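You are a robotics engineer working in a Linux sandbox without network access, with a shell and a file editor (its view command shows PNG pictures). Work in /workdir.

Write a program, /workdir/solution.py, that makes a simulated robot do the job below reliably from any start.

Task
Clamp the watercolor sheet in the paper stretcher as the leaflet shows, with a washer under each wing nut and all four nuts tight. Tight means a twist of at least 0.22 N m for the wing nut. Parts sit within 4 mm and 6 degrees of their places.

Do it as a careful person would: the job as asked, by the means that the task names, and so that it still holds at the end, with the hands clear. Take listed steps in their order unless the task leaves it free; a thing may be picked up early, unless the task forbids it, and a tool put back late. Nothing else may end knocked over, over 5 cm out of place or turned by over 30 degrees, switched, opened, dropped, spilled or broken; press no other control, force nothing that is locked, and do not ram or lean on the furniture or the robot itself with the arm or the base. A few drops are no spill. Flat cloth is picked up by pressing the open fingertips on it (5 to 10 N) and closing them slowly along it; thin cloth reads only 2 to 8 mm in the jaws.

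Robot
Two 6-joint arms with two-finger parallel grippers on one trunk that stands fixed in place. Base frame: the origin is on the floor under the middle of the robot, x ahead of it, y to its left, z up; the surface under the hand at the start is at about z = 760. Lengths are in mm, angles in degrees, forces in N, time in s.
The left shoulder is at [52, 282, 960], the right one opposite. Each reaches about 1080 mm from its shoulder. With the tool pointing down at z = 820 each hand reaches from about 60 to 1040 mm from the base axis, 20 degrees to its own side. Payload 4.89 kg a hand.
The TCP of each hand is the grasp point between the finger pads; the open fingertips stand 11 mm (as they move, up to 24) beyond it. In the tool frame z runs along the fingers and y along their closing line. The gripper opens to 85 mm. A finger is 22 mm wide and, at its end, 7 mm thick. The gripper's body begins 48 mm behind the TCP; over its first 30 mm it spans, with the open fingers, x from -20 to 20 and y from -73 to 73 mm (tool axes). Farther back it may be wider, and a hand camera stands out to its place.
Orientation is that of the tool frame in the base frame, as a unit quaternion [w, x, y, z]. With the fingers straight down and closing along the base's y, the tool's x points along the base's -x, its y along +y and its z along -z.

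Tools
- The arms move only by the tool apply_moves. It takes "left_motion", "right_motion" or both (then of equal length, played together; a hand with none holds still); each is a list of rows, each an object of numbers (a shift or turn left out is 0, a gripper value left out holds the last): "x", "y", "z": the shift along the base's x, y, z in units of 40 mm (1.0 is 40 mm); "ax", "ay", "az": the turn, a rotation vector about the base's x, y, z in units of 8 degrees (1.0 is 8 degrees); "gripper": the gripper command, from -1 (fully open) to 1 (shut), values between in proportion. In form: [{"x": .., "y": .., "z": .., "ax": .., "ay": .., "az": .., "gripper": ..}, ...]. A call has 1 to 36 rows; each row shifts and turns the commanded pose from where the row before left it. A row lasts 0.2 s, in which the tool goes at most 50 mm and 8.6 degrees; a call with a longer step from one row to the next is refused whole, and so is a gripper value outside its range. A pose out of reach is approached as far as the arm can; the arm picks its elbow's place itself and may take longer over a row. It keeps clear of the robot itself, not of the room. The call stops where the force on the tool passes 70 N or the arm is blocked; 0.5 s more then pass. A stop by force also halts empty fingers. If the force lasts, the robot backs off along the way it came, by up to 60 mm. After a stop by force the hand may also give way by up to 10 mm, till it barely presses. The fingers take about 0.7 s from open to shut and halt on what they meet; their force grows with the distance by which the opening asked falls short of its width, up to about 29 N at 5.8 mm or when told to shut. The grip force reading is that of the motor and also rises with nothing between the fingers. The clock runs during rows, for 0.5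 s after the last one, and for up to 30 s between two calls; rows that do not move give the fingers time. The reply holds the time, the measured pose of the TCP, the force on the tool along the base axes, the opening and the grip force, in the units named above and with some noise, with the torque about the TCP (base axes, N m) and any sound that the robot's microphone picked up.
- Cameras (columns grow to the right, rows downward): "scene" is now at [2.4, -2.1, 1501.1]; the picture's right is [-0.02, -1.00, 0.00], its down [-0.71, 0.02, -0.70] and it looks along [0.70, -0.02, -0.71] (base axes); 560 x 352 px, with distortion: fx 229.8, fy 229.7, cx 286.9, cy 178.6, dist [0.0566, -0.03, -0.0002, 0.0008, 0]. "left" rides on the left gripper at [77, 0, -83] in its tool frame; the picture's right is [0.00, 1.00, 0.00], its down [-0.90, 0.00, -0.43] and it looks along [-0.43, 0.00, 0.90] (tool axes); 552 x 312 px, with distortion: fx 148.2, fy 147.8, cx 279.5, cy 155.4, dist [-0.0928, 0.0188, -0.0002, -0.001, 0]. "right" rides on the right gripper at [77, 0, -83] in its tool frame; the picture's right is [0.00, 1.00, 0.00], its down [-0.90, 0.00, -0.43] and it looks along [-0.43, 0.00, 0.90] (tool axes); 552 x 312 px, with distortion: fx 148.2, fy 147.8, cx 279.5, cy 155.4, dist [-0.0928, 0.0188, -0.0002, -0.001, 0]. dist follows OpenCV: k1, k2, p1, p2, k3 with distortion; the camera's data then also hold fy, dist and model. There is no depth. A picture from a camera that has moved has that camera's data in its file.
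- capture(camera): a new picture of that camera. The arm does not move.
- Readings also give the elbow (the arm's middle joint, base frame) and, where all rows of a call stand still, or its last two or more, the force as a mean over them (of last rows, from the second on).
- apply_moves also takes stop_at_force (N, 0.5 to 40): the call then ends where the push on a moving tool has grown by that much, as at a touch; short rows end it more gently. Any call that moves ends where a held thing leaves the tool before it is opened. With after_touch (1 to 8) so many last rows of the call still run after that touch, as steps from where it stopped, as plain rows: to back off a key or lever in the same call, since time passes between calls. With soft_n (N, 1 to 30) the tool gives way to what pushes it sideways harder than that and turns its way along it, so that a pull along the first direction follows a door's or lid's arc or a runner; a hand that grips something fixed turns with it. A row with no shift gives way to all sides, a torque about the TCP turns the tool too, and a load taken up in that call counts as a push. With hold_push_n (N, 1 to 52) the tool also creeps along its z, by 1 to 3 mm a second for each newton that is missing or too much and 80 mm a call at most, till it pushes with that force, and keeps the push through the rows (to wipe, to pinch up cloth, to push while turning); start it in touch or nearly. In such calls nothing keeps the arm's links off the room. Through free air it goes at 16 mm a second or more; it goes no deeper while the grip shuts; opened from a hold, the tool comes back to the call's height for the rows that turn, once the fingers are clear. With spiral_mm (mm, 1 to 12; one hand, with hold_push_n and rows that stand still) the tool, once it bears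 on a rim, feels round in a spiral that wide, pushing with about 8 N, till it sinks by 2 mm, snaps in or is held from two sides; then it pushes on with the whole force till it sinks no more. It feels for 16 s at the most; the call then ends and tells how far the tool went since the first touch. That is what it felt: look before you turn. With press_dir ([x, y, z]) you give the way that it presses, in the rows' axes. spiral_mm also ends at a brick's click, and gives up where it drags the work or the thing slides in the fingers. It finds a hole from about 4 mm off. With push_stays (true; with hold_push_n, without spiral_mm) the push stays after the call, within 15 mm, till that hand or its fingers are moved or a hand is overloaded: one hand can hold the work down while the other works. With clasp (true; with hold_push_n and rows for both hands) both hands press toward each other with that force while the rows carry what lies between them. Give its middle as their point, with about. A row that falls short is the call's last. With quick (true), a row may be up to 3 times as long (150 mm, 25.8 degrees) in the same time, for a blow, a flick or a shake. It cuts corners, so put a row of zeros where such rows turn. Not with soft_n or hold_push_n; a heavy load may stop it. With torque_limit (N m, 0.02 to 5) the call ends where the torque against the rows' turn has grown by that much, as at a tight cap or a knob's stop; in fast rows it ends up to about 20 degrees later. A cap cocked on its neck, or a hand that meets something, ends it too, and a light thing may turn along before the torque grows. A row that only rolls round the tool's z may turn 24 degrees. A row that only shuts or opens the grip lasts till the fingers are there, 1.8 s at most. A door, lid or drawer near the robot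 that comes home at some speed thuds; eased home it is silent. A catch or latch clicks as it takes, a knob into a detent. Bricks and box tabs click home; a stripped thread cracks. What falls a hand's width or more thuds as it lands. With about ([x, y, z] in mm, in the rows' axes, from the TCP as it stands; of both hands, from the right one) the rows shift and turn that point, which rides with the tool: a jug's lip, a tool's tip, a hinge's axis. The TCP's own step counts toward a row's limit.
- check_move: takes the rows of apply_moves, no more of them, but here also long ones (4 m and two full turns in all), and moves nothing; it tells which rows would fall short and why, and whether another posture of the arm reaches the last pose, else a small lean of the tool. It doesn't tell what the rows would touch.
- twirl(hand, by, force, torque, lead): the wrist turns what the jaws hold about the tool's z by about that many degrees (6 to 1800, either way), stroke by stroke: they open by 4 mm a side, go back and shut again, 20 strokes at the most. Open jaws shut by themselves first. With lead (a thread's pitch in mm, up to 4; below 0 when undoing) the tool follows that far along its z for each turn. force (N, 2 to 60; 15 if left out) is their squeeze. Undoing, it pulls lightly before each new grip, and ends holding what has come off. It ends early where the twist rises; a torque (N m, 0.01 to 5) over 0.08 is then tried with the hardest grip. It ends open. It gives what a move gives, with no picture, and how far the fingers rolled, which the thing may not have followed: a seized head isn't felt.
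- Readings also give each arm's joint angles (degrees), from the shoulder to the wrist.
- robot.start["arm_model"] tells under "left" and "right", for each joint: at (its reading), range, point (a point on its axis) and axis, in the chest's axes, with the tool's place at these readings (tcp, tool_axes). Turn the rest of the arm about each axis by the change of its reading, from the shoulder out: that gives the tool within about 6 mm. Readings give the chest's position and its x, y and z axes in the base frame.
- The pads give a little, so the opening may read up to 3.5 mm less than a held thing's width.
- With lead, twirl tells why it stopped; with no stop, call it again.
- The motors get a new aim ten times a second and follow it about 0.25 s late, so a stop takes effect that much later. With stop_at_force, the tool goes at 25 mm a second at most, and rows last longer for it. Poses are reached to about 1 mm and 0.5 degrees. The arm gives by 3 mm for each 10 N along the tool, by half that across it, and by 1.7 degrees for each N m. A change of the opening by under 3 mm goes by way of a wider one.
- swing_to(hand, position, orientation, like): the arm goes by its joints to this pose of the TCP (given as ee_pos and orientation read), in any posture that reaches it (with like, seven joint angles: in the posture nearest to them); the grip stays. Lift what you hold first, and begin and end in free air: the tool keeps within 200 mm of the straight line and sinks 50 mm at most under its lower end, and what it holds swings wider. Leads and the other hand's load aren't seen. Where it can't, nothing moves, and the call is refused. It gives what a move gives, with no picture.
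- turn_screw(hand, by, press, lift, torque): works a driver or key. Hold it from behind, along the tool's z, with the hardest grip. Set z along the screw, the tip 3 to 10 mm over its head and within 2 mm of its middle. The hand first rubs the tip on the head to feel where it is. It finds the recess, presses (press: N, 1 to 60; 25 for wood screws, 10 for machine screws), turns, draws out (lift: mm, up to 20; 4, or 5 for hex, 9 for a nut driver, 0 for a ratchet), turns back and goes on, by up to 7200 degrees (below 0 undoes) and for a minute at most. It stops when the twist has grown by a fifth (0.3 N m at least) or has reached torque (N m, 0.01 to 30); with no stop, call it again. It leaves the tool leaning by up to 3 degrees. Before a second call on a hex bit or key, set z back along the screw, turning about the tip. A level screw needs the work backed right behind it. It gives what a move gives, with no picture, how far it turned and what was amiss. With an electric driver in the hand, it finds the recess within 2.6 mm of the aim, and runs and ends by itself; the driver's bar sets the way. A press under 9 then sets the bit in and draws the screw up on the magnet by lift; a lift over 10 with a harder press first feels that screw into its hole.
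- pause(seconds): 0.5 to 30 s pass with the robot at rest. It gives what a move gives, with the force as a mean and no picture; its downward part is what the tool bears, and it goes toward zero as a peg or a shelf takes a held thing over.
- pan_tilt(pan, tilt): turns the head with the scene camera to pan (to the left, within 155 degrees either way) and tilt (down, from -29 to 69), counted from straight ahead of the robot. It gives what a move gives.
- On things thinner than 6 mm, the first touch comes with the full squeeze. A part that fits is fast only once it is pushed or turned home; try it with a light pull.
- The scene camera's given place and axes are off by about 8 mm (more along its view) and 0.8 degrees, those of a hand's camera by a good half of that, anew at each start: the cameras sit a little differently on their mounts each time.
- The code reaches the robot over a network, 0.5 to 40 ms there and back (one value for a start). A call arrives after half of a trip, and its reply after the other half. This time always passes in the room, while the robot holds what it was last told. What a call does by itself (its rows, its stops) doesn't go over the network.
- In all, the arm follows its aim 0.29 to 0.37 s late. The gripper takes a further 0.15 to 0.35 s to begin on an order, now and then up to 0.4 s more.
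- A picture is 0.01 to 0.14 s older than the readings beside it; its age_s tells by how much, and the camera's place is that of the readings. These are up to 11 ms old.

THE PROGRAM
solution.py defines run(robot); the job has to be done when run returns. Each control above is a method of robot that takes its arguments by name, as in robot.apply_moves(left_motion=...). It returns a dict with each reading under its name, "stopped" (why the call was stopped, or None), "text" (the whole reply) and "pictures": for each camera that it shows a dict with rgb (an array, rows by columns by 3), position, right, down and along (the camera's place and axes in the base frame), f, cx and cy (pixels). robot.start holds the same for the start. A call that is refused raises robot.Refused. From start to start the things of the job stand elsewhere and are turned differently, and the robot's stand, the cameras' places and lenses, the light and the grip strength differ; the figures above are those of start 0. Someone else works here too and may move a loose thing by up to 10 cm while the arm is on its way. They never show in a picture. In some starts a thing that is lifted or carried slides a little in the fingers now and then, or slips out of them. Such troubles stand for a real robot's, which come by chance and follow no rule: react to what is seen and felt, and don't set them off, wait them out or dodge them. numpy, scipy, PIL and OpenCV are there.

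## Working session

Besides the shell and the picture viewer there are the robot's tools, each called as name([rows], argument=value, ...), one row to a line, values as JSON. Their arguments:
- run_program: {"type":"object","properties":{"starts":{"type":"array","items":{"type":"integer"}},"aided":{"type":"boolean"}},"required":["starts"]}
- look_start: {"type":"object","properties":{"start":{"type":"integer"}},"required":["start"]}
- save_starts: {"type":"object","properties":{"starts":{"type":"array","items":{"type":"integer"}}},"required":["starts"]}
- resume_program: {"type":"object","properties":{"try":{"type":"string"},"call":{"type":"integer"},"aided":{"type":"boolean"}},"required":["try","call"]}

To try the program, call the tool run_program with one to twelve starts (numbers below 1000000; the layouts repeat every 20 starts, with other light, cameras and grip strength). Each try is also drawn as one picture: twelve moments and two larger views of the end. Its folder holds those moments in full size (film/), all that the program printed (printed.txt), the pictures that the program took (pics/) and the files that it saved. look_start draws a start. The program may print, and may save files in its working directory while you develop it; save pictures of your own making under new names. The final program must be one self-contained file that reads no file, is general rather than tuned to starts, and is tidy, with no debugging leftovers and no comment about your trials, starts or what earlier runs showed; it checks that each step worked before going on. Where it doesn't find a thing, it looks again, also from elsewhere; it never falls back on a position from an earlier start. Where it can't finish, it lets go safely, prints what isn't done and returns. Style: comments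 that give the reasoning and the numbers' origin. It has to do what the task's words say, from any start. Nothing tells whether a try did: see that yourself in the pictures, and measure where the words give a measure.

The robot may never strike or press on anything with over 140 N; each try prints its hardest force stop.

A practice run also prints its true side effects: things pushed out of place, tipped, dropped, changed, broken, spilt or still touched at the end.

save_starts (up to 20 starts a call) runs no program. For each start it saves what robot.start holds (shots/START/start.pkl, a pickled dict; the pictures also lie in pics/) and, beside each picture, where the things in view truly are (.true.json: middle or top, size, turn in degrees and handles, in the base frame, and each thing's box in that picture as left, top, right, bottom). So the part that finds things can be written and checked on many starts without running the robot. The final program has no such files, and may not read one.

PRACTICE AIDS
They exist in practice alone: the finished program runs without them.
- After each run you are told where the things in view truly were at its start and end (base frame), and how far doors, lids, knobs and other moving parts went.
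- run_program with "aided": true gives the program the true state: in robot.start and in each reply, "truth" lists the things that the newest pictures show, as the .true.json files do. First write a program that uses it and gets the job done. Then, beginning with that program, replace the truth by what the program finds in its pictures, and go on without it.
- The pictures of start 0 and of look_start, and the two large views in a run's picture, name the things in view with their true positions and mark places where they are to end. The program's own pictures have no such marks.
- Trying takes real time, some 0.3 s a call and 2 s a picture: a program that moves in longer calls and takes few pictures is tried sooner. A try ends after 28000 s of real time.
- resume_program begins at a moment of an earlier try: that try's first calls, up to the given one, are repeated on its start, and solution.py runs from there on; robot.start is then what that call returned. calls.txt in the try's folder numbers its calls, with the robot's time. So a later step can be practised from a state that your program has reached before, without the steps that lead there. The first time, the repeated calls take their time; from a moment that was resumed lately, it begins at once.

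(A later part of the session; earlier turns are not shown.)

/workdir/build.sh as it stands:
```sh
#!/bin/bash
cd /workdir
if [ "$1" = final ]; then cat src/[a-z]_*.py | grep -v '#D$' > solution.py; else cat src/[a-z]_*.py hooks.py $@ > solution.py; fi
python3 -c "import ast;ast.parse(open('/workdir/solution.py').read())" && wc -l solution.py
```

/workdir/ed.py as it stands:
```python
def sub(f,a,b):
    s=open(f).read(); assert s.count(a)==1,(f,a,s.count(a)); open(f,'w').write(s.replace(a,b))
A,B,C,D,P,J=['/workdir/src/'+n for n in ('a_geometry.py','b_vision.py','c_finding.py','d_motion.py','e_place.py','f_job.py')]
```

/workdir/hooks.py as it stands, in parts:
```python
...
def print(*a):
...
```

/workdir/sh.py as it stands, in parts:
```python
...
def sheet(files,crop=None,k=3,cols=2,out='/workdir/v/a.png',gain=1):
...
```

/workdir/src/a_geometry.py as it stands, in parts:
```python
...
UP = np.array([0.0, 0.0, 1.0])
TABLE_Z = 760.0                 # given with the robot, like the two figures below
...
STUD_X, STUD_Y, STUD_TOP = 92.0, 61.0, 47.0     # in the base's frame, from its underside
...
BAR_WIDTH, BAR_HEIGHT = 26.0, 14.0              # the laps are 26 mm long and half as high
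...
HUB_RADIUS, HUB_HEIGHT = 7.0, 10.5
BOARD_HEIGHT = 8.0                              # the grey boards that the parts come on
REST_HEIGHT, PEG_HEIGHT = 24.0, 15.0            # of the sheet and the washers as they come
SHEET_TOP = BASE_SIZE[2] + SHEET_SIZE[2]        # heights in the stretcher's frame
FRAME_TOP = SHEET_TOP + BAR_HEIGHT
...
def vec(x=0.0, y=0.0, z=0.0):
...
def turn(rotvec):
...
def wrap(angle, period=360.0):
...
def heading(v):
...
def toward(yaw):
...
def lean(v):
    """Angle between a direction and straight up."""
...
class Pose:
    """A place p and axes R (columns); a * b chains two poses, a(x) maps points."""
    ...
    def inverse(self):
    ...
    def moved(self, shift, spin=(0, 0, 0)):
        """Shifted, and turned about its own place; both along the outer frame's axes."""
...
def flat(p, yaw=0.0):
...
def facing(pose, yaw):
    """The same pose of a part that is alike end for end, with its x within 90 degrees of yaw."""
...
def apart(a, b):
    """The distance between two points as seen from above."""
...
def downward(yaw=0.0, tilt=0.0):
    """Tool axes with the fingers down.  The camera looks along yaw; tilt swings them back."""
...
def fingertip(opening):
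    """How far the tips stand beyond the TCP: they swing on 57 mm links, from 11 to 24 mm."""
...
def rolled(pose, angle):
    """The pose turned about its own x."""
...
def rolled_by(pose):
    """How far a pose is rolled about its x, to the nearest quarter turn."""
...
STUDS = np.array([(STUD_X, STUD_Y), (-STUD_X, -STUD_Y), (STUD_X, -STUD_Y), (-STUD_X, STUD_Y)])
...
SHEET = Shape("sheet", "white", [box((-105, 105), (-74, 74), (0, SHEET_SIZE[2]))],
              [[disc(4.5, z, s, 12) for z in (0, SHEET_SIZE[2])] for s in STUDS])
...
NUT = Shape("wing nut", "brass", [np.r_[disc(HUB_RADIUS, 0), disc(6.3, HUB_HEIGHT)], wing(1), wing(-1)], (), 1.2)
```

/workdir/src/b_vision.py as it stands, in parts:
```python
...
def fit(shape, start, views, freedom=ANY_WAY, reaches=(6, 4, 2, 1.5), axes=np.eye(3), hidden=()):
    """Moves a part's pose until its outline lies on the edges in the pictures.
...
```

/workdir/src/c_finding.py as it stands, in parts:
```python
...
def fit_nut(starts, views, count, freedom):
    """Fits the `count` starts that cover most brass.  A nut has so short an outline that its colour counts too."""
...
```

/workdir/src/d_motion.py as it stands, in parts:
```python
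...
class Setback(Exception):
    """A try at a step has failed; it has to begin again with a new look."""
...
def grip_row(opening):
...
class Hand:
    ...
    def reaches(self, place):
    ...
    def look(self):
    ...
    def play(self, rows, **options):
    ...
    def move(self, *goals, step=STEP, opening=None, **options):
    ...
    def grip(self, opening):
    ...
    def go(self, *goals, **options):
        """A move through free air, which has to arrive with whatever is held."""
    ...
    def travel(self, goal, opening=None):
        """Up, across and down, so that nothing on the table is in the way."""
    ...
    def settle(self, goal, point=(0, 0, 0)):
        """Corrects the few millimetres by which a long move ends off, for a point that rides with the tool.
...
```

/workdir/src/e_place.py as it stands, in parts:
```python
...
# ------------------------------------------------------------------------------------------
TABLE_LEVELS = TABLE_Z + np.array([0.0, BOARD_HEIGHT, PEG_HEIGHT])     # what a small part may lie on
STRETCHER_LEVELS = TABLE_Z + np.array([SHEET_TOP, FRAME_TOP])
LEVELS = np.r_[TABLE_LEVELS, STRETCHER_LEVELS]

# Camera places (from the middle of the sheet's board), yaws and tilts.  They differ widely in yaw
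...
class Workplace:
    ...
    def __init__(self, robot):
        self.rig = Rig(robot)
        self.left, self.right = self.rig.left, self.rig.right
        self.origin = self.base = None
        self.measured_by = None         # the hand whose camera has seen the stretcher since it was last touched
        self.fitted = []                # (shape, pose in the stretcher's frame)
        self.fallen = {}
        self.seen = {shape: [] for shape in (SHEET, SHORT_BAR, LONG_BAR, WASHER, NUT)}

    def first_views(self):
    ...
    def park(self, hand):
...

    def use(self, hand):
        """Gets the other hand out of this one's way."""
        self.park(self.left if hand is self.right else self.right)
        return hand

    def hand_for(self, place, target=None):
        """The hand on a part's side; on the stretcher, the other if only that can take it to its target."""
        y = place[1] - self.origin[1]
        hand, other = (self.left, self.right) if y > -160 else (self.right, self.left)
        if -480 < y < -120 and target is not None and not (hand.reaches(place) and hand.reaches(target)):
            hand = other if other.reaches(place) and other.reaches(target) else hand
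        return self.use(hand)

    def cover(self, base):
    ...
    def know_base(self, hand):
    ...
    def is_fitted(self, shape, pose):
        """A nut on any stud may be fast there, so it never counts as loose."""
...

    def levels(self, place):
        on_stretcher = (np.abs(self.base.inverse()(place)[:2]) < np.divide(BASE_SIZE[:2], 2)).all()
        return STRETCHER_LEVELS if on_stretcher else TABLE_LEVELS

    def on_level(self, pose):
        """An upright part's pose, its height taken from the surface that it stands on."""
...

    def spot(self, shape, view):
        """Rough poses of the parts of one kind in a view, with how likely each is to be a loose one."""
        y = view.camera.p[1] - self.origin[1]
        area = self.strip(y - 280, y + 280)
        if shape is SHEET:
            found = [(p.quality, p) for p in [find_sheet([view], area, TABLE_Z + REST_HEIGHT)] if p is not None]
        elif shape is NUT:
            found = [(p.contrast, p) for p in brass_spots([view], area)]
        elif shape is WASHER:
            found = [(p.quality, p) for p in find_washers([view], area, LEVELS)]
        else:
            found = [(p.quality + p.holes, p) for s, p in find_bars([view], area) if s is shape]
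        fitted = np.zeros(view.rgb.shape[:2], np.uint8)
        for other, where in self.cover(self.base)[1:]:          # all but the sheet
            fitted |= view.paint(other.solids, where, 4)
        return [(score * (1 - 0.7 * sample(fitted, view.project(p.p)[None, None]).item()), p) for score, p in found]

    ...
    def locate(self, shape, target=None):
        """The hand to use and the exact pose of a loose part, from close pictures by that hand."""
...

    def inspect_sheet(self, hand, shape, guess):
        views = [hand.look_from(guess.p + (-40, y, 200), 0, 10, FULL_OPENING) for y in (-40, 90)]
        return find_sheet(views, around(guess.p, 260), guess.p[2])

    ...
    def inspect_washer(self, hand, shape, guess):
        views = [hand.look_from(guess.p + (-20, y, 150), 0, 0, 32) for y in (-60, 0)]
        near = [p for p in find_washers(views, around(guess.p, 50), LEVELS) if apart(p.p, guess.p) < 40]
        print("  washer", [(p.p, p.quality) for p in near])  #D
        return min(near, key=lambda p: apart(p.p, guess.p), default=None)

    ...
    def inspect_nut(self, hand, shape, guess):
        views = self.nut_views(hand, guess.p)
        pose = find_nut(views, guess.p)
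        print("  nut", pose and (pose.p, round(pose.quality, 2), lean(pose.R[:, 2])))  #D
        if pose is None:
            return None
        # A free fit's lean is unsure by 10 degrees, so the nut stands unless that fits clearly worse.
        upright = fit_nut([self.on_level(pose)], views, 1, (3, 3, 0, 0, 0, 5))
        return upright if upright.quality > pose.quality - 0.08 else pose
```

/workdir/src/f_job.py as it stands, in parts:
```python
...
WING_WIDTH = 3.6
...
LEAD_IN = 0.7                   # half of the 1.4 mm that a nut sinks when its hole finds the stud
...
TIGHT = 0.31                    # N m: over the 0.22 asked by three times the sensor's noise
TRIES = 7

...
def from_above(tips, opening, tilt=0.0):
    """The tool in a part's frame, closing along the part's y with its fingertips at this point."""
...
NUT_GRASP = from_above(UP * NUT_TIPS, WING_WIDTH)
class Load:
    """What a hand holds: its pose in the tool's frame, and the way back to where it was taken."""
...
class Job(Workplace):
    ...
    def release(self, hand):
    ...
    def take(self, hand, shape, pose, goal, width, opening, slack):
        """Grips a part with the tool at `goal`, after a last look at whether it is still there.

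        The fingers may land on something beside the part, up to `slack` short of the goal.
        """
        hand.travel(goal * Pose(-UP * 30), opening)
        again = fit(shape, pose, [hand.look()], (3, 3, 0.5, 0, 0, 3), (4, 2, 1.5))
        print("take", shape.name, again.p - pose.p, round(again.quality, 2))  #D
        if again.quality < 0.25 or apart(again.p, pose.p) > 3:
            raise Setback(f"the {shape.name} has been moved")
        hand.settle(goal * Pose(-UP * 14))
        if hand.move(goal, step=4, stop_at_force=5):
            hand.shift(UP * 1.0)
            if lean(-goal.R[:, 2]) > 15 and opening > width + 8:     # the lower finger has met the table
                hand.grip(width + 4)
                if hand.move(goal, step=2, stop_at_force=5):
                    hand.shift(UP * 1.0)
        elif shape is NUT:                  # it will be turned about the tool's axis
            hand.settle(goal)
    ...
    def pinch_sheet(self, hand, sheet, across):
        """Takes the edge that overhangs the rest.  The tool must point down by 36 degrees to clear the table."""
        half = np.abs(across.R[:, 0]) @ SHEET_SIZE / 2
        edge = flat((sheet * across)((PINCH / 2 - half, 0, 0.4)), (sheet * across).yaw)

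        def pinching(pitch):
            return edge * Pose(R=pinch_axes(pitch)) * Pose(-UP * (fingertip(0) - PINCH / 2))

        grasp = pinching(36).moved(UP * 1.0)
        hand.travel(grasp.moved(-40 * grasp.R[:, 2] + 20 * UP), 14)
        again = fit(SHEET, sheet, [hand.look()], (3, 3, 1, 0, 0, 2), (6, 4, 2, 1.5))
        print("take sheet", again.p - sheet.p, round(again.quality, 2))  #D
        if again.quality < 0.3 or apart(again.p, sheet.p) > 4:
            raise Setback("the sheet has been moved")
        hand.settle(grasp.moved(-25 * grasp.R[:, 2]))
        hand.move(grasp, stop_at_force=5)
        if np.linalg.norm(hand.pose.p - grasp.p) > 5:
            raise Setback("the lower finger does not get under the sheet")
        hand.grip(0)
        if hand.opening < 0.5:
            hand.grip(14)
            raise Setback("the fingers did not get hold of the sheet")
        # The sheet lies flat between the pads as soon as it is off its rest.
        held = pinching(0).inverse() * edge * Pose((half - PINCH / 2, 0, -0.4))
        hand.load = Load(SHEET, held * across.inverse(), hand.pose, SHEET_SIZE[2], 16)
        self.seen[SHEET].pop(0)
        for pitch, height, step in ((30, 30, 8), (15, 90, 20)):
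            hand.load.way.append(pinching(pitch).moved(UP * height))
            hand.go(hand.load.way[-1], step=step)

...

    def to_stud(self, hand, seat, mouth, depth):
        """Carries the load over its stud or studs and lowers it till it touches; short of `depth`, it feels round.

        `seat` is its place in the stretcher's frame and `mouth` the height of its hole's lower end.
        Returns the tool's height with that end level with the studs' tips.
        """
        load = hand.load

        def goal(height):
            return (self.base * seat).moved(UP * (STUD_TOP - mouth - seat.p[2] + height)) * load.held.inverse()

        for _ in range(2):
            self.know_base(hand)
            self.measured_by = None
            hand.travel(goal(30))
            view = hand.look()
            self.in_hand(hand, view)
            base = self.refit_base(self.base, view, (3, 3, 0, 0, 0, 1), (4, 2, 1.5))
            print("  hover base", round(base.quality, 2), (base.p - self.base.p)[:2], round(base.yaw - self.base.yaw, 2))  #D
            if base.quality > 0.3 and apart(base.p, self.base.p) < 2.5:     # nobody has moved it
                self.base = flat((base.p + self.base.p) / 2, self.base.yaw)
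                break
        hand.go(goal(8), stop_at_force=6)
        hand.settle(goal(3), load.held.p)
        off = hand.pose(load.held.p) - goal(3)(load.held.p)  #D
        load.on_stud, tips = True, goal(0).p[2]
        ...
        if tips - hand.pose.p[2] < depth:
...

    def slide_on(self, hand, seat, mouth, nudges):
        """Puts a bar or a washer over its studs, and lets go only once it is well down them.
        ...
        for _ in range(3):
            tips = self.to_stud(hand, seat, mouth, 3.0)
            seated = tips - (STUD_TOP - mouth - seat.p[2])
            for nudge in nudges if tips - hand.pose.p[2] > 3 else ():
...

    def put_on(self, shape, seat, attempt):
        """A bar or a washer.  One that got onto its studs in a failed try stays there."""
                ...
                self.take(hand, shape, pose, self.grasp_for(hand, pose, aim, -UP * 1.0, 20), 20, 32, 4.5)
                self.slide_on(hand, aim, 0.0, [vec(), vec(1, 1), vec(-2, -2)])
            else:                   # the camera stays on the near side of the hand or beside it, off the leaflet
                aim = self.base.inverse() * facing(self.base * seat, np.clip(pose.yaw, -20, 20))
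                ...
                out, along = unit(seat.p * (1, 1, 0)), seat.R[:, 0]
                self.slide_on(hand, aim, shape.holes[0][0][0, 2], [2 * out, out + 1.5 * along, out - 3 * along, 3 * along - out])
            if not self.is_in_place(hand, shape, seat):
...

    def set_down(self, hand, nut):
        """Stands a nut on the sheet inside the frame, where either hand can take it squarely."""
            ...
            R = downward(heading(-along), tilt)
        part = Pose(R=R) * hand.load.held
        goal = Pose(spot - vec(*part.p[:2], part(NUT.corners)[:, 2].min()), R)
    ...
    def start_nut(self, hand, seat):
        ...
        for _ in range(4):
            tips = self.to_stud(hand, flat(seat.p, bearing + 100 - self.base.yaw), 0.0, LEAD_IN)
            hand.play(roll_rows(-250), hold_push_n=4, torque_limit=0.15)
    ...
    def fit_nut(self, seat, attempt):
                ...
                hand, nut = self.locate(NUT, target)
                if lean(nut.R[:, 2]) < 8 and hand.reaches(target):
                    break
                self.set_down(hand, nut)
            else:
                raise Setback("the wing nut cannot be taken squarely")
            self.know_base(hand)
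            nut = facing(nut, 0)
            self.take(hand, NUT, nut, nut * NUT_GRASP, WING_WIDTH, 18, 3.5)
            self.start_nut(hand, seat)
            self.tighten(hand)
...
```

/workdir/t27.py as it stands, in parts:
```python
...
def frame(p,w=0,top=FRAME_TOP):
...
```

```bash
cd /workdir && grep -h "take sheet" runs/019_*/log.txt runs/020_*/log.txt | cut -c1-60 | tr '\n' ';'; python3 - <<'E'
from ed import *
# ---- workplace
sub(P,'''TABLE_LEVELS = TABLE_Z + np.array([0.0, BOARD_HEIGHT, PEG_HEIGHT])     # what a small part may lie on
STRETCHER_LEVELS = TABLE_Z + np.array([SHEET_TOP, FRAME_TOP])
LEVELS = np.r_[TABLE_LEVELS, STRETCHER_LEVELS]
''','''LEVELS = TABLE_Z + np.array([0.0, BOARD_HEIGHT, PEG_HEIGHT, SHEET_TOP, FRAME_TOP])     # what a small part may lie on
''')
s=open(P).read()
a=s.index('    def levels(self'); b=s.index('    def spot(self')
open(P,'w').write(s[:a]+s[b:])
sub(P,'''        upright = fit_nut([self.on_level(pose)], views, 1, (3, 3, 0, 0, 0, 5))
''','''        level = min(LEVELS, key=lambda z: abs(z - pose.p[2]))
        start = flat((*pose.p[:2], level if abs(level - pose.p[2]) < 4.5 else pose.p[2]), pose.yaw)
        upright = fit_nut([start], views, 1, (3, 3, 0, 0, 0, 5))
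''')
sub(P,'''if apart(p.p, guess.p) < 40]
''','''if not self.is_fitted(shape, p)]
''')
sub(P,'''        self.fallen = {}
''','''        self.fallen = {}
        self.doubted = vec()            # where a part seemed to be gone at the last look before the grip
''')
sub(P,'''    def use(self, hand):
        """Gets the other hand out of this one's way."""
        self.park(self.left if hand is self.right else self.right)
        return hand
''','''    def other(self, hand):
        return self.left if hand is self.right else self.right

    def use(self, hand):
        """Gets the other hand out of this one's way."""
        self.park(self.other(hand))
        return hand
''')
sub(P,'''        hand, other = (self.left, self.right) if y > -160 else (self.right, self.left)
        if -480 < y < -120 and target is not None and not (hand.reaches(place) and hand.reaches(target)):
            hand = other if other.reaches(place) and other.reaches(target) else hand
        return self.use(hand)
''','''        hand = self.left if y > -160 else self.right
        if -480 < y < -120 and target is not None:
            hand = max(hand, self.other(hand), key=lambda h: h.reaches(place) and h.reaches(target))
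        return self.use(hand)
''')
sub(P,'''    def inspect_sheet(self''','''    def confirm(self, hand, shape, pose):
        """A last look at whether a part is still there.  Where it is found at the same place again, that look errs."""
        again = fit(shape, pose, [hand.look()], (3, 3, 1, 0, 0, 3), (4, 2, 1.5))
        print("take", shape.name, again.p - pose.p, round(again.quality, 2))  #D
        if (again.quality < 0.25 or apart(again.p, pose.p) > 3) and apart(pose.p, self.doubted) > 3:
            self.doubted = pose.p
            raise Setback(f"the {shape.name} has been moved")

    def inspect_sheet(self''')
# ---- job
sub(J,'TRIES = 7','TRIES = 10')
sub(J,'''        """Grips a part with the tool at `goal`, after a last look at whether it is still there.
''','''        """Grips a part with the tool at `goal` and lifts it.
''')
sub(J,'''        again = fit(shape, pose, [hand.look()], (3, 3, 0.5, 0, 0, 3), (4, 2, 1.5))
        print("take", shape.name, again.p - pose.p, round(again.quality, 2))  #D
        if again.quality < 0.25 or apart(again.p, pose.p) > 3:
            raise Setback(f"the {shape.name} has been moved")
''','''        self.confirm(hand, shape, pose)
''')
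sub(J,'''        again = fit(SHEET, sheet, [hand.look()], (3, 3, 1, 0, 0, 2), (6, 4, 2, 1.5))
        print("take sheet", again.p - sheet.p, round(again.quality, 2))  #D
        if again.quality < 0.3 or apart(again.p, sheet.p) > 4:
            raise Setback("the sheet has been moved")
''','''        self.confirm(hand, SHEET, sheet)
''')
sub(J,'''    def to_stud(self, hand, seat, mouth, depth):
        """Carries the load over its stud or studs and lowers it till it touches; short of `depth`, it feels round.

        `seat` is its place in the stretcher's frame and `mouth` the height of its hole's lower end.
        Returns the tool's height with that end level with the studs' tips.
        """
        load = hand.load

        def goal(height):
            return (self.base * seat).moved(UP * (STUD_TOP - mouth - seat.p[2] + height)) * load.held.inverse()
''','''    def to_stud(self, hand, seat, depth):
        """Carries the load over its stud or studs and lowers it till it touches; short of `depth`, it feels round.

        `seat` is its place in the stretcher's frame.  Returns the tool's height with the load on the studs' tips.
        """
        load = hand.load

        def goal(height):
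            rise = STUD_TOP - load.shape.mouth - seat.p[2] + height
            return (self.base * seat).moved(UP * rise) * load.held.inverse()
''')
sub(J,'def slide_on(self, hand, seat, mouth, nudges)','def slide_on(self, hand, seat, nudges)')
sub(J,'self.to_stud(hand, seat, mouth, 3.0)','self.to_stud(hand, seat, 3.0)')
sub(J,'tips - (STUD_TOP - mouth - seat.p[2])','tips - (STUD_TOP - hand.load.shape.mouth - seat.p[2])')
sub(J,'self.slide_on(hand, aim, 0.0, [','self.slide_on(hand, aim, [')
sub(J,'self.slide_on(hand, aim, shape.holes[0][0][0, 2], [','self.slide_on(hand, aim, [')
sub(J,'self.base.yaw), 0.0, LEAD_IN)','self.base.yaw), LEAD_IN)')
sub(J,'''    def put_on(self, shape, seat, attempt):''','''    def turn_over(self, hand, shape, pose):
        """Passes a bar that has rolled over to the other hand, which takes it by its upper face.

        The hands grip it 55 mm apart and each makes half of the turn, high enough for the wrists to
        clear the table.  With the bar along x they would pass through their singular pose.
        """
        other, pose = self.other(hand), facing(pose, 0)
        if rolled_by(pose) == -90 * hand.side:      # its upper face has to look toward the other hand
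            pose = pose * flat((0, 0, 0), 180)
        roll = abs(rolled_by(pose)) * hand.side
        width = BAR_HEIGHT if roll % 180 else BAR_WIDTH
        self.take(hand, shape, pose, rolled(pose, -roll) * from_above(vec(35, 0, -3), width), width, width + 13, 6.5)
        meeting = flat(self.base.p + (-60, 0, 240), 35)
        giving = rolled(meeting, roll / 2) * hand.load.held.inverse()
        hand.travel(Pose(giving.p, downward(meeting.yaw)))
        hand.go(giving)
        grasp, clear = from_above(vec(-20, 0, -3), BAR_WIDTH), Pose(-UP * 150)
        taking = hand.pose * hand.load.held * grasp
        other.travel(Pose((taking * clear).p, downward(meeting.yaw)), 39)
        other.go(taking * clear, taking * Pose(-UP * 45))
        other.settle(taking * Pose(-UP * 25))
        other.move(taking, step=4, stop_at_force=5)
        other.grip(0)
        if abs(other.opening - BAR_WIDTH) < 4:
            lying = facing(self.base * Pose(UP * (SHEET_TOP + BAR_HEIGHT / 2)), other.bearing(self.base.p))
            other.load = Load(shape, grasp.inverse(), lying * grasp, BAR_WIDTH, 39)
            self.release(hand)
        empty = other if hand.load else hand
        empty.grip(39)
        empty.go(empty.pose * clear)
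        self.park(empty)

    def put_on(self, shape, seat, attempt):''')
sub(J,'''            else:                   # the camera stays''','''            elif rolled_by(pose):   # it is then laid on the stretcher, the right way up
                self.turn_over(hand, shape, pose)
                raise Setback(f"the {shape.name} has rolled over")
            else:                   # the camera stays''')
s=open(J).read()
a=s.index('    def set_down(self'); b=s.index('        part = Pose(R=R) * hand.load.held')
s=s[:a]+'''    def take_nut(self, hand, nut):
        """Takes a nut however it lies.  Returns by how much the tool has to tilt for it to stand."""
        axis = nut.R[:, 2]
        if lean(axis) < 35:
            nut = facing(nut, 0)
            self.take(hand, NUT, nut, nut * NUT_GRASP, WING_WIDTH, 18, 5)
            return 0
        # Taken from above, it comes upright as the tool tilts; the tilt raises the camera's side.
        bearing = hand.bearing(nut.p)
        yaw = bearing + np.clip(wrap(heading(-axis) - bearing), -168, 168)
        if abs(nut.R[2, 1]) < 0.6:      # tipped onto one wing: by the other
            corners = nut(NUT.corners)
            grasp = Pose(corners[corners[:, 2].argsort()[-6:]].mean(0) - UP * 7, downward(yaw))
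            self.take(hand, NUT, nut, grasp * Pose(-UP * fingertip(WING_WIDTH)), WING_WIDTH, 18, 3.5)
            return min(lean(axis), 65)
        # On its side: across the wings' tips, 2.5 mm over what the hub lies on.
        grasp = Pose(nut(UP * 19), downward(yaw, -10))
        grasp.p[2] = max(nut(UP * 5)[2] - HUB_RADIUS, TABLE_Z) + 2.5
        self.take(hand, NUT, nut, grasp * Pose(-UP * fingertip(33)), 33, 46, 3.5)
        return 65

    def stand_nut(self, hand, tilt):
        """Stands the held nut on the sheet inside the frame, where either hand can take it squarely."""
        spot, R = self.base(UP * SHEET_TOP), downward()
        if tilt:        # the hand needs room, so the nut goes to the far end of the frame's opening
            k = int(abs(self.base.R[1, 1]) > 0.7)
            along = self.base.R[:, k] * -hand.side * np.sign(self.base.R[1, k])
            spot, R = spot + along * (STUDS[0, k] - BAR_WIDTH / 2 - 35), downward(heading(-along), tilt)
'''+s[b:]
open(J,'w').write(s)
sub(J,'''                if lean(nut.R[:, 2]) < 8 and hand.reaches(target):
                    break
                self.set_down(hand, nut)
            else:
                raise Setback("the wing nut cannot be taken squarely")
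            self.know_base(hand)
            nut = facing(nut, 0)
            self.take(hand, NUT, nut, nut * NUT_GRASP, WING_WIDTH, 18, 3.5)
''','''                self.know_base(hand)
                tilt = self.take_nut(hand, nut)
                square = lean(nut.R[:, 2]) < 8 and np.linalg.norm((NUT_GRASP * hand.load.held).p) < 3
                if square and hand.reaches(target):
                    break
                self.stand_nut(hand, tilt)
            else:
                raise Setback("the wing nut cannot be taken squarely")
''')
E
cat > roll.py <<'E'


# ---- development only: bars are rolled over on purpose
_rng, _done = [None], set()
_put_on, _steps = Job.put_on, Job.steps
def _rollput(self, shape, seat, attempt):
    r = _rng[0]
    if attempt == 0 and len(self.fitted) in _done:
        hand, pose = self.locate(shape)
        self.know_base(hand)
        if r.random() < 0.4 and not rolled_by(pose):
            print("SETBACK forced flip")
            self.turn_over(hand, shape, rolled(pose, 180))
            raise Setback("flipped")
        self.take(hand, shape, pose, pose * from_above(vec(0, 0, -3), BAR_WIDTH), BAR_WIDTH, 39, 6.5)
        f = r.uniform(0.1, 1.0)
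        p = pose.p + (self.base.p - pose.p) * f; p[0] = self.base.p[0] - 20; p[2] = 865
        yaw = r.choice([-60, -35, 35, 60]); roll = r.uniform(50, 68) * r.choice([-1, 1])
        hand.travel(Pose(p, downward(yaw)))
        hand.go(Pose(p, turn(toward(yaw) * roll) @ downward(yaw)))
        print("SETBACK forced roll", shape.name, round(roll), p.round(), yaw)
        hand.play([grip_row(60)]); hand.go(hand.pose * Pose(-UP * 50)); hand.move(Pose(p + UP * 40, downward(yaw))); hand.grip(0)
        raise Setback("slipped")
    return _put_on(self, shape, seat, attempt)
Job.put_on = _rollput
Job.steps = lambda self: itertools.islice(_steps(self), 5)
_run2 = run
def run(robot):
    _rng[0] = r = np.random.default_rng(int(abs(robot.start["left_ee_pos"][0] * 1000 + robot.start["right_ee_pos"][1] * 77 + robot.start["pictures"]["scene"]["f"] * 999)))
    _done.update({int(r.integers(1, 3)), int(r.integers(3, 5))})
    _run2(robot)
E
./build.sh roll.py
```

```text
take sheet [ 0.4  -2.05  0.55] 0.7;take sheet [ 0.24 -1.34  0.4 ] 0.83;take sheet [ 0.13 -0.86  0.12] 0.76;take sheet [0.12 0.18 0.21] 0.77;take sheet [-0.13  0.66  0.08] 0.52;take sheet [0.01 0.05 0.75] 0.7;take sheet [-0.17 -0.07  0.03] 0.66;take sheet [-0.34 -0.37 -0.12] 0.75;take sheet [-0.26  0.21  0.23] 0.83;take sheet [0.26 0.84 0.55] 0.86;take sheet [ 0.17 -0.79  0.26] 0.82;take sheet [-0.29 -0.4  -0.13] 0.79;take sheet [-0.34 -0.89 -0.03] 0.75;take sheet [ 0.41 -0.07  0.37] 0.63;take sheet [-0.23  0.28  0.09] 0.74;take sheet [0.6  0.97 0.14] 0.83;take sheet [-0.72  0.2   0.53] 0.89;take sheet [0.19 0.03 0.26] 0.79;take sheet [-0.35  0.13  0.71] 0.85;take sheet [-0.03  0.39  0.67] 0.77;take sheet [ 0.17  0.18 -0.18] 0.67;take sheet [0.36 0.22 0.08] 0.7;take sheet [ 0.25 -1.3   0.19] 0.82;take sheet [-0.06  0.19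  0.83] 0.78;1720 solution.py
```

run_program(starts=[140,147,149,150,151,158])

```text
start 140: the program ran to its end; ended at 507 s after 316 calls; force stops 0; side effects: none; picture: runs/021_start140/film.png
truly, at the start (base frame, mm): paper stretcher middle [709.0, 85.0, 784.0], turned -100.0 degrees; watercolor sheet middle [770.0, 394.0, 785.0], turned -92.0 degrees; short lap bar middle [638.0, -145.0, 783.0], turned -90.0 degrees; long lap bar middle [758.0, -185.0, 783.0], turned -90.0 degrees; short lap bar middle [695.0, -145.0, 783.0], turned -90.0 degrees; long lap bar middle [815.0, -185.0, 783.0], turned -90.0 degrees; nylon washer middle [652.0, 487.0, 777.0], turned -92.0 degrees; nylon washer middle [650.0, 427.0, 777.0], turned -92.0 degrees; nylon washer middle [648.0, 367.0, 777.0], turned -92.0 degrees; nylon washer middle [646.0, 307.0, 777.0], turned -92.0 degrees; wing nut middle [782.0, -396.0, 770.0], turned -62.0 degrees; wing nut middle [587.0, -340.0, 770.0], turned 68.0 degrees; wing nut middle [679.0, -411.0, 770.0], turned 56.0 degrees; wing nut middle [779.0, -335.0, 778.0], turned -70.0 degrees; paper rest board middle [734.0, 395.0, 772.0], turned -92.0 degrees; stretcher bar board middle [728.0, -200.0, 768.0], turned -90.0 degrees
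truly, at the end (base frame, mm): paper stretcher middle [709.0, 85.0, 784.0], turned -100.0 degrees; watercolor sheet middle [709.0, 86.0, 781.0], turned -100.0 degrees; short lap bar middle [725.0, 177.0, 788.0], turned -10.0 degrees; long lap bar middle [758.0, -185.0, 783.0], turned -90.0 degrees; short lap bar middle [709.0, 52.0, 788.0], turned 79.0 degrees; long lap bar middle [696.0, 49.0, 802.0], turned -34.0 degrees; nylon washer middle [652.0, 487.0, 777.0], turned -92.0 degrees; nylon washer middle [650.0, 427.0, 777.0], turned -92.0 degrees; nylon washer middle [648.0, 367.0, 777.0], turned -92.0 degrees; nylon washer middle [646.0, 307.0, 777.0], turned -92.0 degrees; wing nut middle [782.0, -396.0, 770.0], turned -62.0 degrees; wing nut middle [587.0, -340.0, 770.0], turned 68.0 degrees; wing nut middle [679.0, -411.0, 770.0], turned 56.0 degrees; wing nut middle [779.0, -335.0, 778.0], turned -70.0 degrees; stretcher bar board middle [728.0, -200.0, 768.0], turned -90.0 degrees; paper rest board middle [734.0, 395.0, 772.0], turned -92.0 degrees
truly, parts that move: watercolour set lid turns from 0 (shut) to 184 (open) degrees: -0 at the start, -0 to -0 on the way, -0 at the end
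#84 SETBACK forced flip
#103 SETBACK the right hand cannot reach [ 777.  -37. 1009.]
#151 SETBACK the right hand cannot reach [ 775.  -35. 1006.]
#182 SETBACK the right hand cannot reach [ 775.  -35. 1009.]
#226 SETBACK the right hand cannot reach [ 775.  -35. 1007.]
#243 SETBACK the right hand was stopped: stopped in row 3 (right hand): the force on the tool changed by as much as
#257 SETBACK the right hand was stopped: stopped in row 3 (right hand): the force on the tool changed by as much as
#271 SETBACK the right hand was stopped: stopped in row 3 (right hand): the force on the tool changed by as much as
#285 SETBACK the right hand was stopped: stopped in row 3 (right hand): the force on the tool changed by as much as
#299 SETBACK the right hand was stopped: stopped in row 3 (right hand): the force on the tool changed by as much as
#313 SETBACK the right hand was stopped: stopped in row 3 (right hand): the force on the tool changed by as much as
#315 Not done: a short bar and what follows (the right hand was stopped: stopped in row 3 (right hand): the force o

start 147: the program ran to its end; ended at 370 s after 257 calls; force stops 0; side effects: none; picture: runs/021_start147/film.png
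truly, at the start (base frame, mm): paper stretcher middle [605.0, -100.0, 784.0], turned -90.0 degrees; watercolor sheet middle [623.0, 195.0, 785.0], turned -91.0 degrees; short lap bar middle [487.0, -274.0, 778.0], turned -88.0 degrees; long lap bar middle [608.0, -385.0, 783.0], turned -90.0 degrees; short lap bar middle [545.0, -345.0, 783.0], turned -90.0 degrees; long lap bar middle [665.0, -385.0, 783.0], turned -90.0 degrees; nylon washer middle [503.0, 287.0, 777.0], turned -91.0 degrees; nylon washer middle [502.0, 227.0, 777.0], turned -91.0 degrees; nylon washer middle [501.0, 167.0, 777.0], turned -91.0 degrees; nylon washer middle [500.0, 107.0, 777.0], turned -91.0 degrees; wing nut middle [533.0, -447.0, 778.0], turned 14.0 degrees; wing nut middle [488.0, -649.0, 770.0], turned 26.0 degrees; wing nut middle [598.0, -535.0, 778.0], turned 171.0 degrees; wing nut middle [461.0, -575.0, 770.0], turned -23.0 degrees; paper rest board middle [586.0, 195.0, 772.0], turned -91.0 degrees; stretcher bar board middle [578.0, -400.0, 768.0], turned -90.0 degrees
truly, at the end (base frame, mm): paper stretcher middle [605.0, -100.0, 784.0], turned -90.0 degrees; watercolor sheet middle [605.0, -100.0, 781.0], turned -90.0 degrees; short lap bar middle [604.0, -192.0, 788.0], turned 0.0 degrees; long lap bar middle [544.0, -100.0, 788.0], turned 89.0 degrees; short lap bar middle [605.0, -7.0, 788.0], turned 0.0 degrees; long lap bar middle [667.0, -100.0, 788.0], turned -90.0 degrees; nylon washer middle [503.0, 287.0, 777.0], turned -91.0 degrees; nylon washer middle [502.0, 227.0, 777.0], turned -91.0 degrees; nylon washer middle [501.0, 167.0, 777.0], turned -91.0 degrees; nylon washer middle [500.0, 107.0, 777.0], turned -91.0 degrees; wing nut middle [533.0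, -447.0, 778.0], turned 14.0 degrees; wing nut middle [488.0, -649.0, 770.0], turned 26.0 degrees; wing nut middle [598.0, -535.0, 778.0], turned 171.0 degrees; wing nut middle [461.0, -575.0, 770.0], turned -23.0 degrees; stretcher bar board middle [578.0, -400.0, 768.0], turned -90.0 degrees; paper rest board middle [586.0, 195.0, 772.0], turned -91.0 degrees
truly, parts that move: watercolour set lid turns from 0 (shut) to 184 (open) degrees: -0 at the start, -0 to -0 on the way, -0 at the end
#82 SETBACK the short bar has slipped out of the fingers
#171 SETBACK forced roll long bar 62 [ 586. -299.  865.] 60
#175 SETBACK slipped
#256 Done: the sheet is clamped and all four wing nuts are tight.

start 149: the program ran to its end; ended at 573 s after 345 calls; force stops 0; side effects: none; picture: runs/021_start149/film.png
truly, at the start (base frame, mm): paper stretcher middle [631.0, -26.0, 784.0], turned -89.0 degrees; watercolor sheet middle [664.0, 250.0, 785.0], turned -90.0 degrees; short lap bar middle [506.0, -273.0, 777.0], turned -72.0 degrees; long lap bar middle [658.0, -335.0, 783.0], turned -90.0 degrees; short lap bar middle [677.0, -199.0, 771.0], turned 1.0 degrees; long lap bar middle [734.0, -436.0, 775.0], turned -110.0 degrees; nylon washer middle [543.0, 340.0, 777.0], turned -90.0 degrees; nylon washer middle [543.0, 280.0, 777.0], turned -90.0 degrees; nylon washer middle [543.0, 220.0, 777.0], turned -90.0 degrees; nylon washer middle [543.0, 160.0, 777.0], turned -90.0 degrees; wing nut middle [658.0, -529.0, 770.0], turned -73.0 degrees; wing nut middle [487.0, -447.0, 770.0], turned 44.0 degrees; wing nut middle [548.0, -466.0, 778.0], turned -83.0 degrees; wing nut middle [607.0, -555.0, 770.0], turned -115.0 degrees; paper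 rest board middle [628.0, 250.0, 772.0], turned -90.0 degrees; stretcher bar board middle [628.0, -350.0, 768.0], turned -90.0 degrees
truly, at the end (base frame, mm): paper stretcher middle [627.0, -34.0, 784.0], turned -87.0 degrees; watercolor sheet middle [629.0, -34.0, 781.0], turned -87.0 degrees; short lap bar middle [624.0, 59.0, 788.0], turned 3.0 degrees; long lap bar middle [658.0, -335.0, 783.0], turned -90.0 degrees; short lap bar middle [677.0, -198.0, 771.0], turned 1.0 degrees; long lap bar middle [632.0, -61.0, 788.0], turned 92.0 degrees; nylon washer middle [543.0, 340.0, 777.0], turned -90.0 degrees; nylon washer middle [543.0, 280.0, 777.0], turned -90.0 degrees; nylon washer middle [543.0, 220.0, 777.0], turned -90.0 degrees; nylon washer middle [543.0, 160.0, 777.0], turned -90.0 degrees; wing nut middle [658.0, -529.0, 770.0], turned -73.0 degrees; wing nut middle [487.0, -447.0, 770.0], turned 44.0 degrees; wing nut middle [548.0, -466.0, 778.0], turned -83.0 degrees; wing nut middle [607.0, -555.0, 770.0], turned -115.0 degrees; stretcher bar board middle [628.0, -350.0, 768.0], turned -90.0 degrees; paper rest board middle [628.0, 250.0, 772.0], turned -90.0 degrees
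truly, parts that move: watercolour set lid turns from 0 (shut) to 184 (open) degrees: -0 at the start, -0 to -0 on the way, -0 at the end
#104 SETBACK the right hand cannot reach [ 723. -464.  724.]
#136 SETBACK the short bar has rolled over
#218 SETBACK the short bar does not go down its stud
#234 SETBACK the short bar has been moved
#247 SETBACK the short bar has been moved
#268 SETBACK the fingers did not get hold of the short bar
#286 SETBACK the fingers did not get hold of the short bar
#306 SETBACK the fingers did not get hold of the short bar
#328 SETBACK the fingers do not get down beside the short bar
#342 SETBACK the short bar has been moved
#344 Not done: a short bar and what follows (the short bar has been moved).

start 150: the program ran to its end; ended at 390 s after 236 calls; force stops 0; side effects: none; picture: runs/021_start150/film.png
truly, at the start (base frame, mm): paper stretcher middle [612.0, 62.0, 784.0], turned -179.0 degrees; watercolor sheet middle [674.0, 395.0, 785.0], turned -90.0 degrees; short lap bar middle [532.0, -140.0, 783.0], turned -87.0 degrees; long lap bar middle [647.0, -205.0, 781.0], turned 87.0 degrees; short lap bar middle [589.0, -137.0, 783.0], turned -87.0 degrees; long lap bar middle [711.0, -172.0, 783.0], turned -87.0 degrees; nylon washer middle [554.0, 486.0, 777.0], turned -90.0 degrees; nylon washer middle [553.0, 426.0, 777.0], turned -90.0 degrees; nylon washer middle [553.0, 366.0, 777.0], turned -90.0 degrees; nylon washer middle [553.0, 306.0, 777.0], turned -90.0 degrees; wing nut middle [549.0, -386.0, 770.0], turned 35.0 degrees; wing nut middle [524.0, -311.0, 778.0], turned -133.0 degrees; wing nut middle [708.0, -324.0, 778.0], turned -69.0 degrees; wing nut middle [601.0, -397.0, 770.0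], turned -38.0 degrees; stretcher bar board middle [625.0, -191.0, 768.0], turned -87.0 degrees; paper rest board middle [638.0, 395.0, 772.0], turned -90.0 degrees
truly, at the end (base frame, mm): paper stretcher middle [613.0, 61.0, 784.0], turned -179.0 degrees; watercolor sheet middle [613.0, 62.0, 781.0], turned -179.0 degrees; short lap bar middle [705.0, 64.0, 788.0], turned -88.0 degrees; long lap bar middle [613.0, -1.0, 788.0], turned 1.0 degrees; short lap bar middle [520.0, 58.0, 788.0], turned 91.0 degrees; long lap bar middle [611.0, 122.0, 788.0], turned 1.0 degrees; nylon washer middle [554.0, 486.0, 777.0], turned -90.0 degrees; nylon washer middle [553.0, 426.0, 777.0], turned -90.0 degrees; nylon washer middle [553.0, 366.0, 777.0], turned -90.0 degrees; nylon washer middle [553.0, 306.0, 777.0], turned -90.0 degrees; wing nut middle [549.0, -386.0, 770.0], turned 35.0 degrees; wing nut middle [524.0, -311.0, 778.0], turned -133.0 degrees; wing nut middle [708.0, -324.0, 778.0], turned -69.0 degrees; wing nut middle [601.0, -397.0, 770.0], turned -38.0 degrees; stretcher bar board middle [625.0, -191.0, 768.0], turned -87.0 degrees; empty half pan middle [845.0, -385.0, 767.0], turned -108.0 degrees
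truly, parts that move: watercolour set lid turns from 0 (shut) to 184 (open) degrees: -0 at the start, -0 to -0 on the way, -0 at the end
#93 SETBACK forced roll short bar 65 [592. -87. 865.] 60
#97 SETBACK slipped
#178 SETBACK forced roll long bar -63 [591. -91. 865.] -60
#182 SETBACK slipped
#235 Done: the sheet is clamped and all four wing nuts are tight.

start 151: the program ran to its end; ended at 360 s after 226 calls; force stops 0; side effects: none; picture: runs/021_start151/film.png
truly, at the start (base frame, mm): paper stretcher middle [634.0, -26.0, 784.0], turned -90.0 degrees; watercolor sheet middle [664.0, 250.0, 785.0], turned -90.0 degrees; short lap bar middle [538.0, -295.0, 783.0], turned -90.0 degrees; long lap bar middle [658.0, -335.0, 783.0], turned -90.0 degrees; short lap bar middle [595.0, -295.0, 783.0], turned -90.0 degrees; long lap bar middle [735.0, -417.0, 780.0], turned -102.0 degrees; nylon washer middle [543.0, 340.0, 777.0], turned -90.0 degrees; nylon washer middle [543.0, 280.0, 777.0], turned -90.0 degrees; nylon washer middle [543.0, 220.0, 777.0], turned -90.0 degrees; nylon washer middle [543.0, 160.0, 777.0], turned -90.0 degrees; wing nut middle [726.0, -248.0, 778.0], turned -5.0 degrees; wing nut middle [600.0, -533.0, 770.0], turned 166.0 degrees; wing nut middle [621.0, -481.0, 778.0], turned 29.0 degrees; wing nut middle [662.0, -197.0, 770.0], turned -168.0 degrees; paper rest board middle [628.0, 250.0, 772.0], turned -90.0 degrees; stretcher bar board middle [628.0, -350.0, 768.0], turned -90.0 degrees
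truly, at the end (base frame, mm): paper stretcher middle [633.0, -26.0, 784.0], turned -90.0 degrees; watercolor sheet middle [631.0, -26.0, 781.0], turned -90.0 degrees; short lap bar middle [633.0, -118.0, 788.0], turned -180.0 degrees; long lap bar middle [694.0, -26.0, 788.0], turned 90.0 degrees; short lap bar middle [632.0, 67.0, 788.0], turned 0.0 degrees; long lap bar middle [571.0, -26.0, 788.0], turned -90.0 degrees; nylon washer middle [543.0, 340.0, 777.0], turned -90.0 degrees; nylon washer middle [543.0, 280.0, 777.0], turned -90.0 degrees; nylon washer middle [543.0, 220.0, 777.0], turned -90.0 degrees; nylon washer middle [543.0, 160.0, 777.0], turned -90.0 degrees; wing nut middle [726.0, -248.0, 778.0], turned -5.0 degrees; wing nut middle [600.0, -533.0, 770.0], turned 166.0 degrees; wing nut middle [620.0, -481.0, 778.0], turned 29.0 degrees; wing nut middle [662.0, -197.0, 770.0], turned -168.0 degrees; stretcher bar board middle [628.0, -350.0, 768.0], turned -90.0 degrees; paper rest board middle [628.0, 250.0, 772.0], turned -90.0 degrees
truly, parts that move: watercolour set lid turns from 0 (shut) to 184 (open) degrees: -0 at the start, -0 to -0 on the way, -0 at the end
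#92 SETBACK forced roll short bar 66 [612. -94. 865.] 35
#96 SETBACK slipped
#146 SETBACK forced roll long bar 53 [613. -96. 865.] -60
#150 SETBACK slipped
#225 Done: the sheet is clamped and all four wing nuts are tight.

start 158: the program ran to its end; ended at 434 s after 290 calls; force stops 0; side effects: none; picture: runs/021_start158/film.png
truly, at the start (base frame, mm): paper stretcher middle [726.0, -8.0, 784.0], turned -101.0 degrees; watercolor sheet middle [765.0, 301.0, 785.0], turned -91.0 degrees; short lap bar middle [754.0, -458.0, 771.0], turned 7.0 degrees; long lap bar middle [758.0, -285.0, 783.0], turned -90.0 degrees; short lap bar middle [657.0, -238.0, 779.0], turned 158.0 degrees; long lap bar middle [815.0, -285.0, 783.0], turned -90.0 degrees; nylon washer middle [646.0, 393.0, 777.0], turned -91.0 degrees; nylon washer middle [645.0, 333.0, 777.0], turned -91.0 degrees; nylon washer middle [644.0, 273.0, 777.0], turned -91.0 degrees; nylon washer middle [643.0, 213.0, 777.0], turned -91.0 degrees; wing nut middle [639.0, -524.0, 770.0], turned -64.0 degrees; wing nut middle [583.0, -354.0, 770.0], turned 68.0 degrees; wing nut middle [646.0, -333.0, 778.0], turned 105.0 degrees; wing nut middle [647.0, -436.0, 778.0], turned -114.0 degrees; stretcher bar board middle [728.0, -300.0, 768.0], turned -90.0 degrees; paper rest board middle [729.0, 301.0, 772.0], turned -91.0 degrees
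truly, at the end (base frame, mm): paper stretcher middle [726.0, -9.0, 784.0], turned -101.0 degrees; watercolor sheet middle [726.0, -10.0, 781.0], turned -101.0 degrees; short lap bar middle [743.0, 81.0, 788.0], turned -12.0 degrees; long lap bar middle [787.0, -20.0, 792.0], turned 79.0 degrees; short lap bar middle [709.0, -99.0, 788.0], turned 169.0 degrees; long lap bar middle [666.0, 4.0, 788.0], turned -101.0 degrees; nylon washer middle [646.0, 393.0, 777.0], turned -91.0 degrees; nylon washer middle [645.0, 333.0, 777.0], turned -91.0 degrees; nylon washer middle [644.0, 273.0, 777.0], turned -91.0 degrees; nylon washer middle [643.0, 213.0, 777.0], turned -91.0 degrees; wing nut middle [639.0, -524.0, 770.0], turned -64.0 degrees; wing nut middle [583.0, -354.0, 770.0], turned 68.0 degrees; wing nut middle [646.0, -333.0, 778.0], turned 105.0 degrees; wing nut middle [647.0, -436.0, 778.0], turned -114.0 degrees; stretcher bar board middle [728.0, -300.0, 768.0], turned -90.0 degrees; paper rest board middle [729.0, 301.0, 772.0], turned -91.0 degrees
truly, parts that move: watercolour set lid turns from 0 (shut) to 184 (open) degrees: -0 at the start, -0 to -0 on the way, -0 at the end
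#88 SETBACK forced flip
#100 SETBACK the fingers do not get down beside the short bar
#187 SETBACK forced roll long bar -57 [706. -83. 865.] -35
#189 SETBACK the right hand cannot reach [728. -53. 900.]
#274 SETBACK the long bar is not in its place
#287 SETBACK the right hand cannot reach [828.  20. 835.]
#289 Done: the sheet is clamped and all four wing nuts are tight.
```

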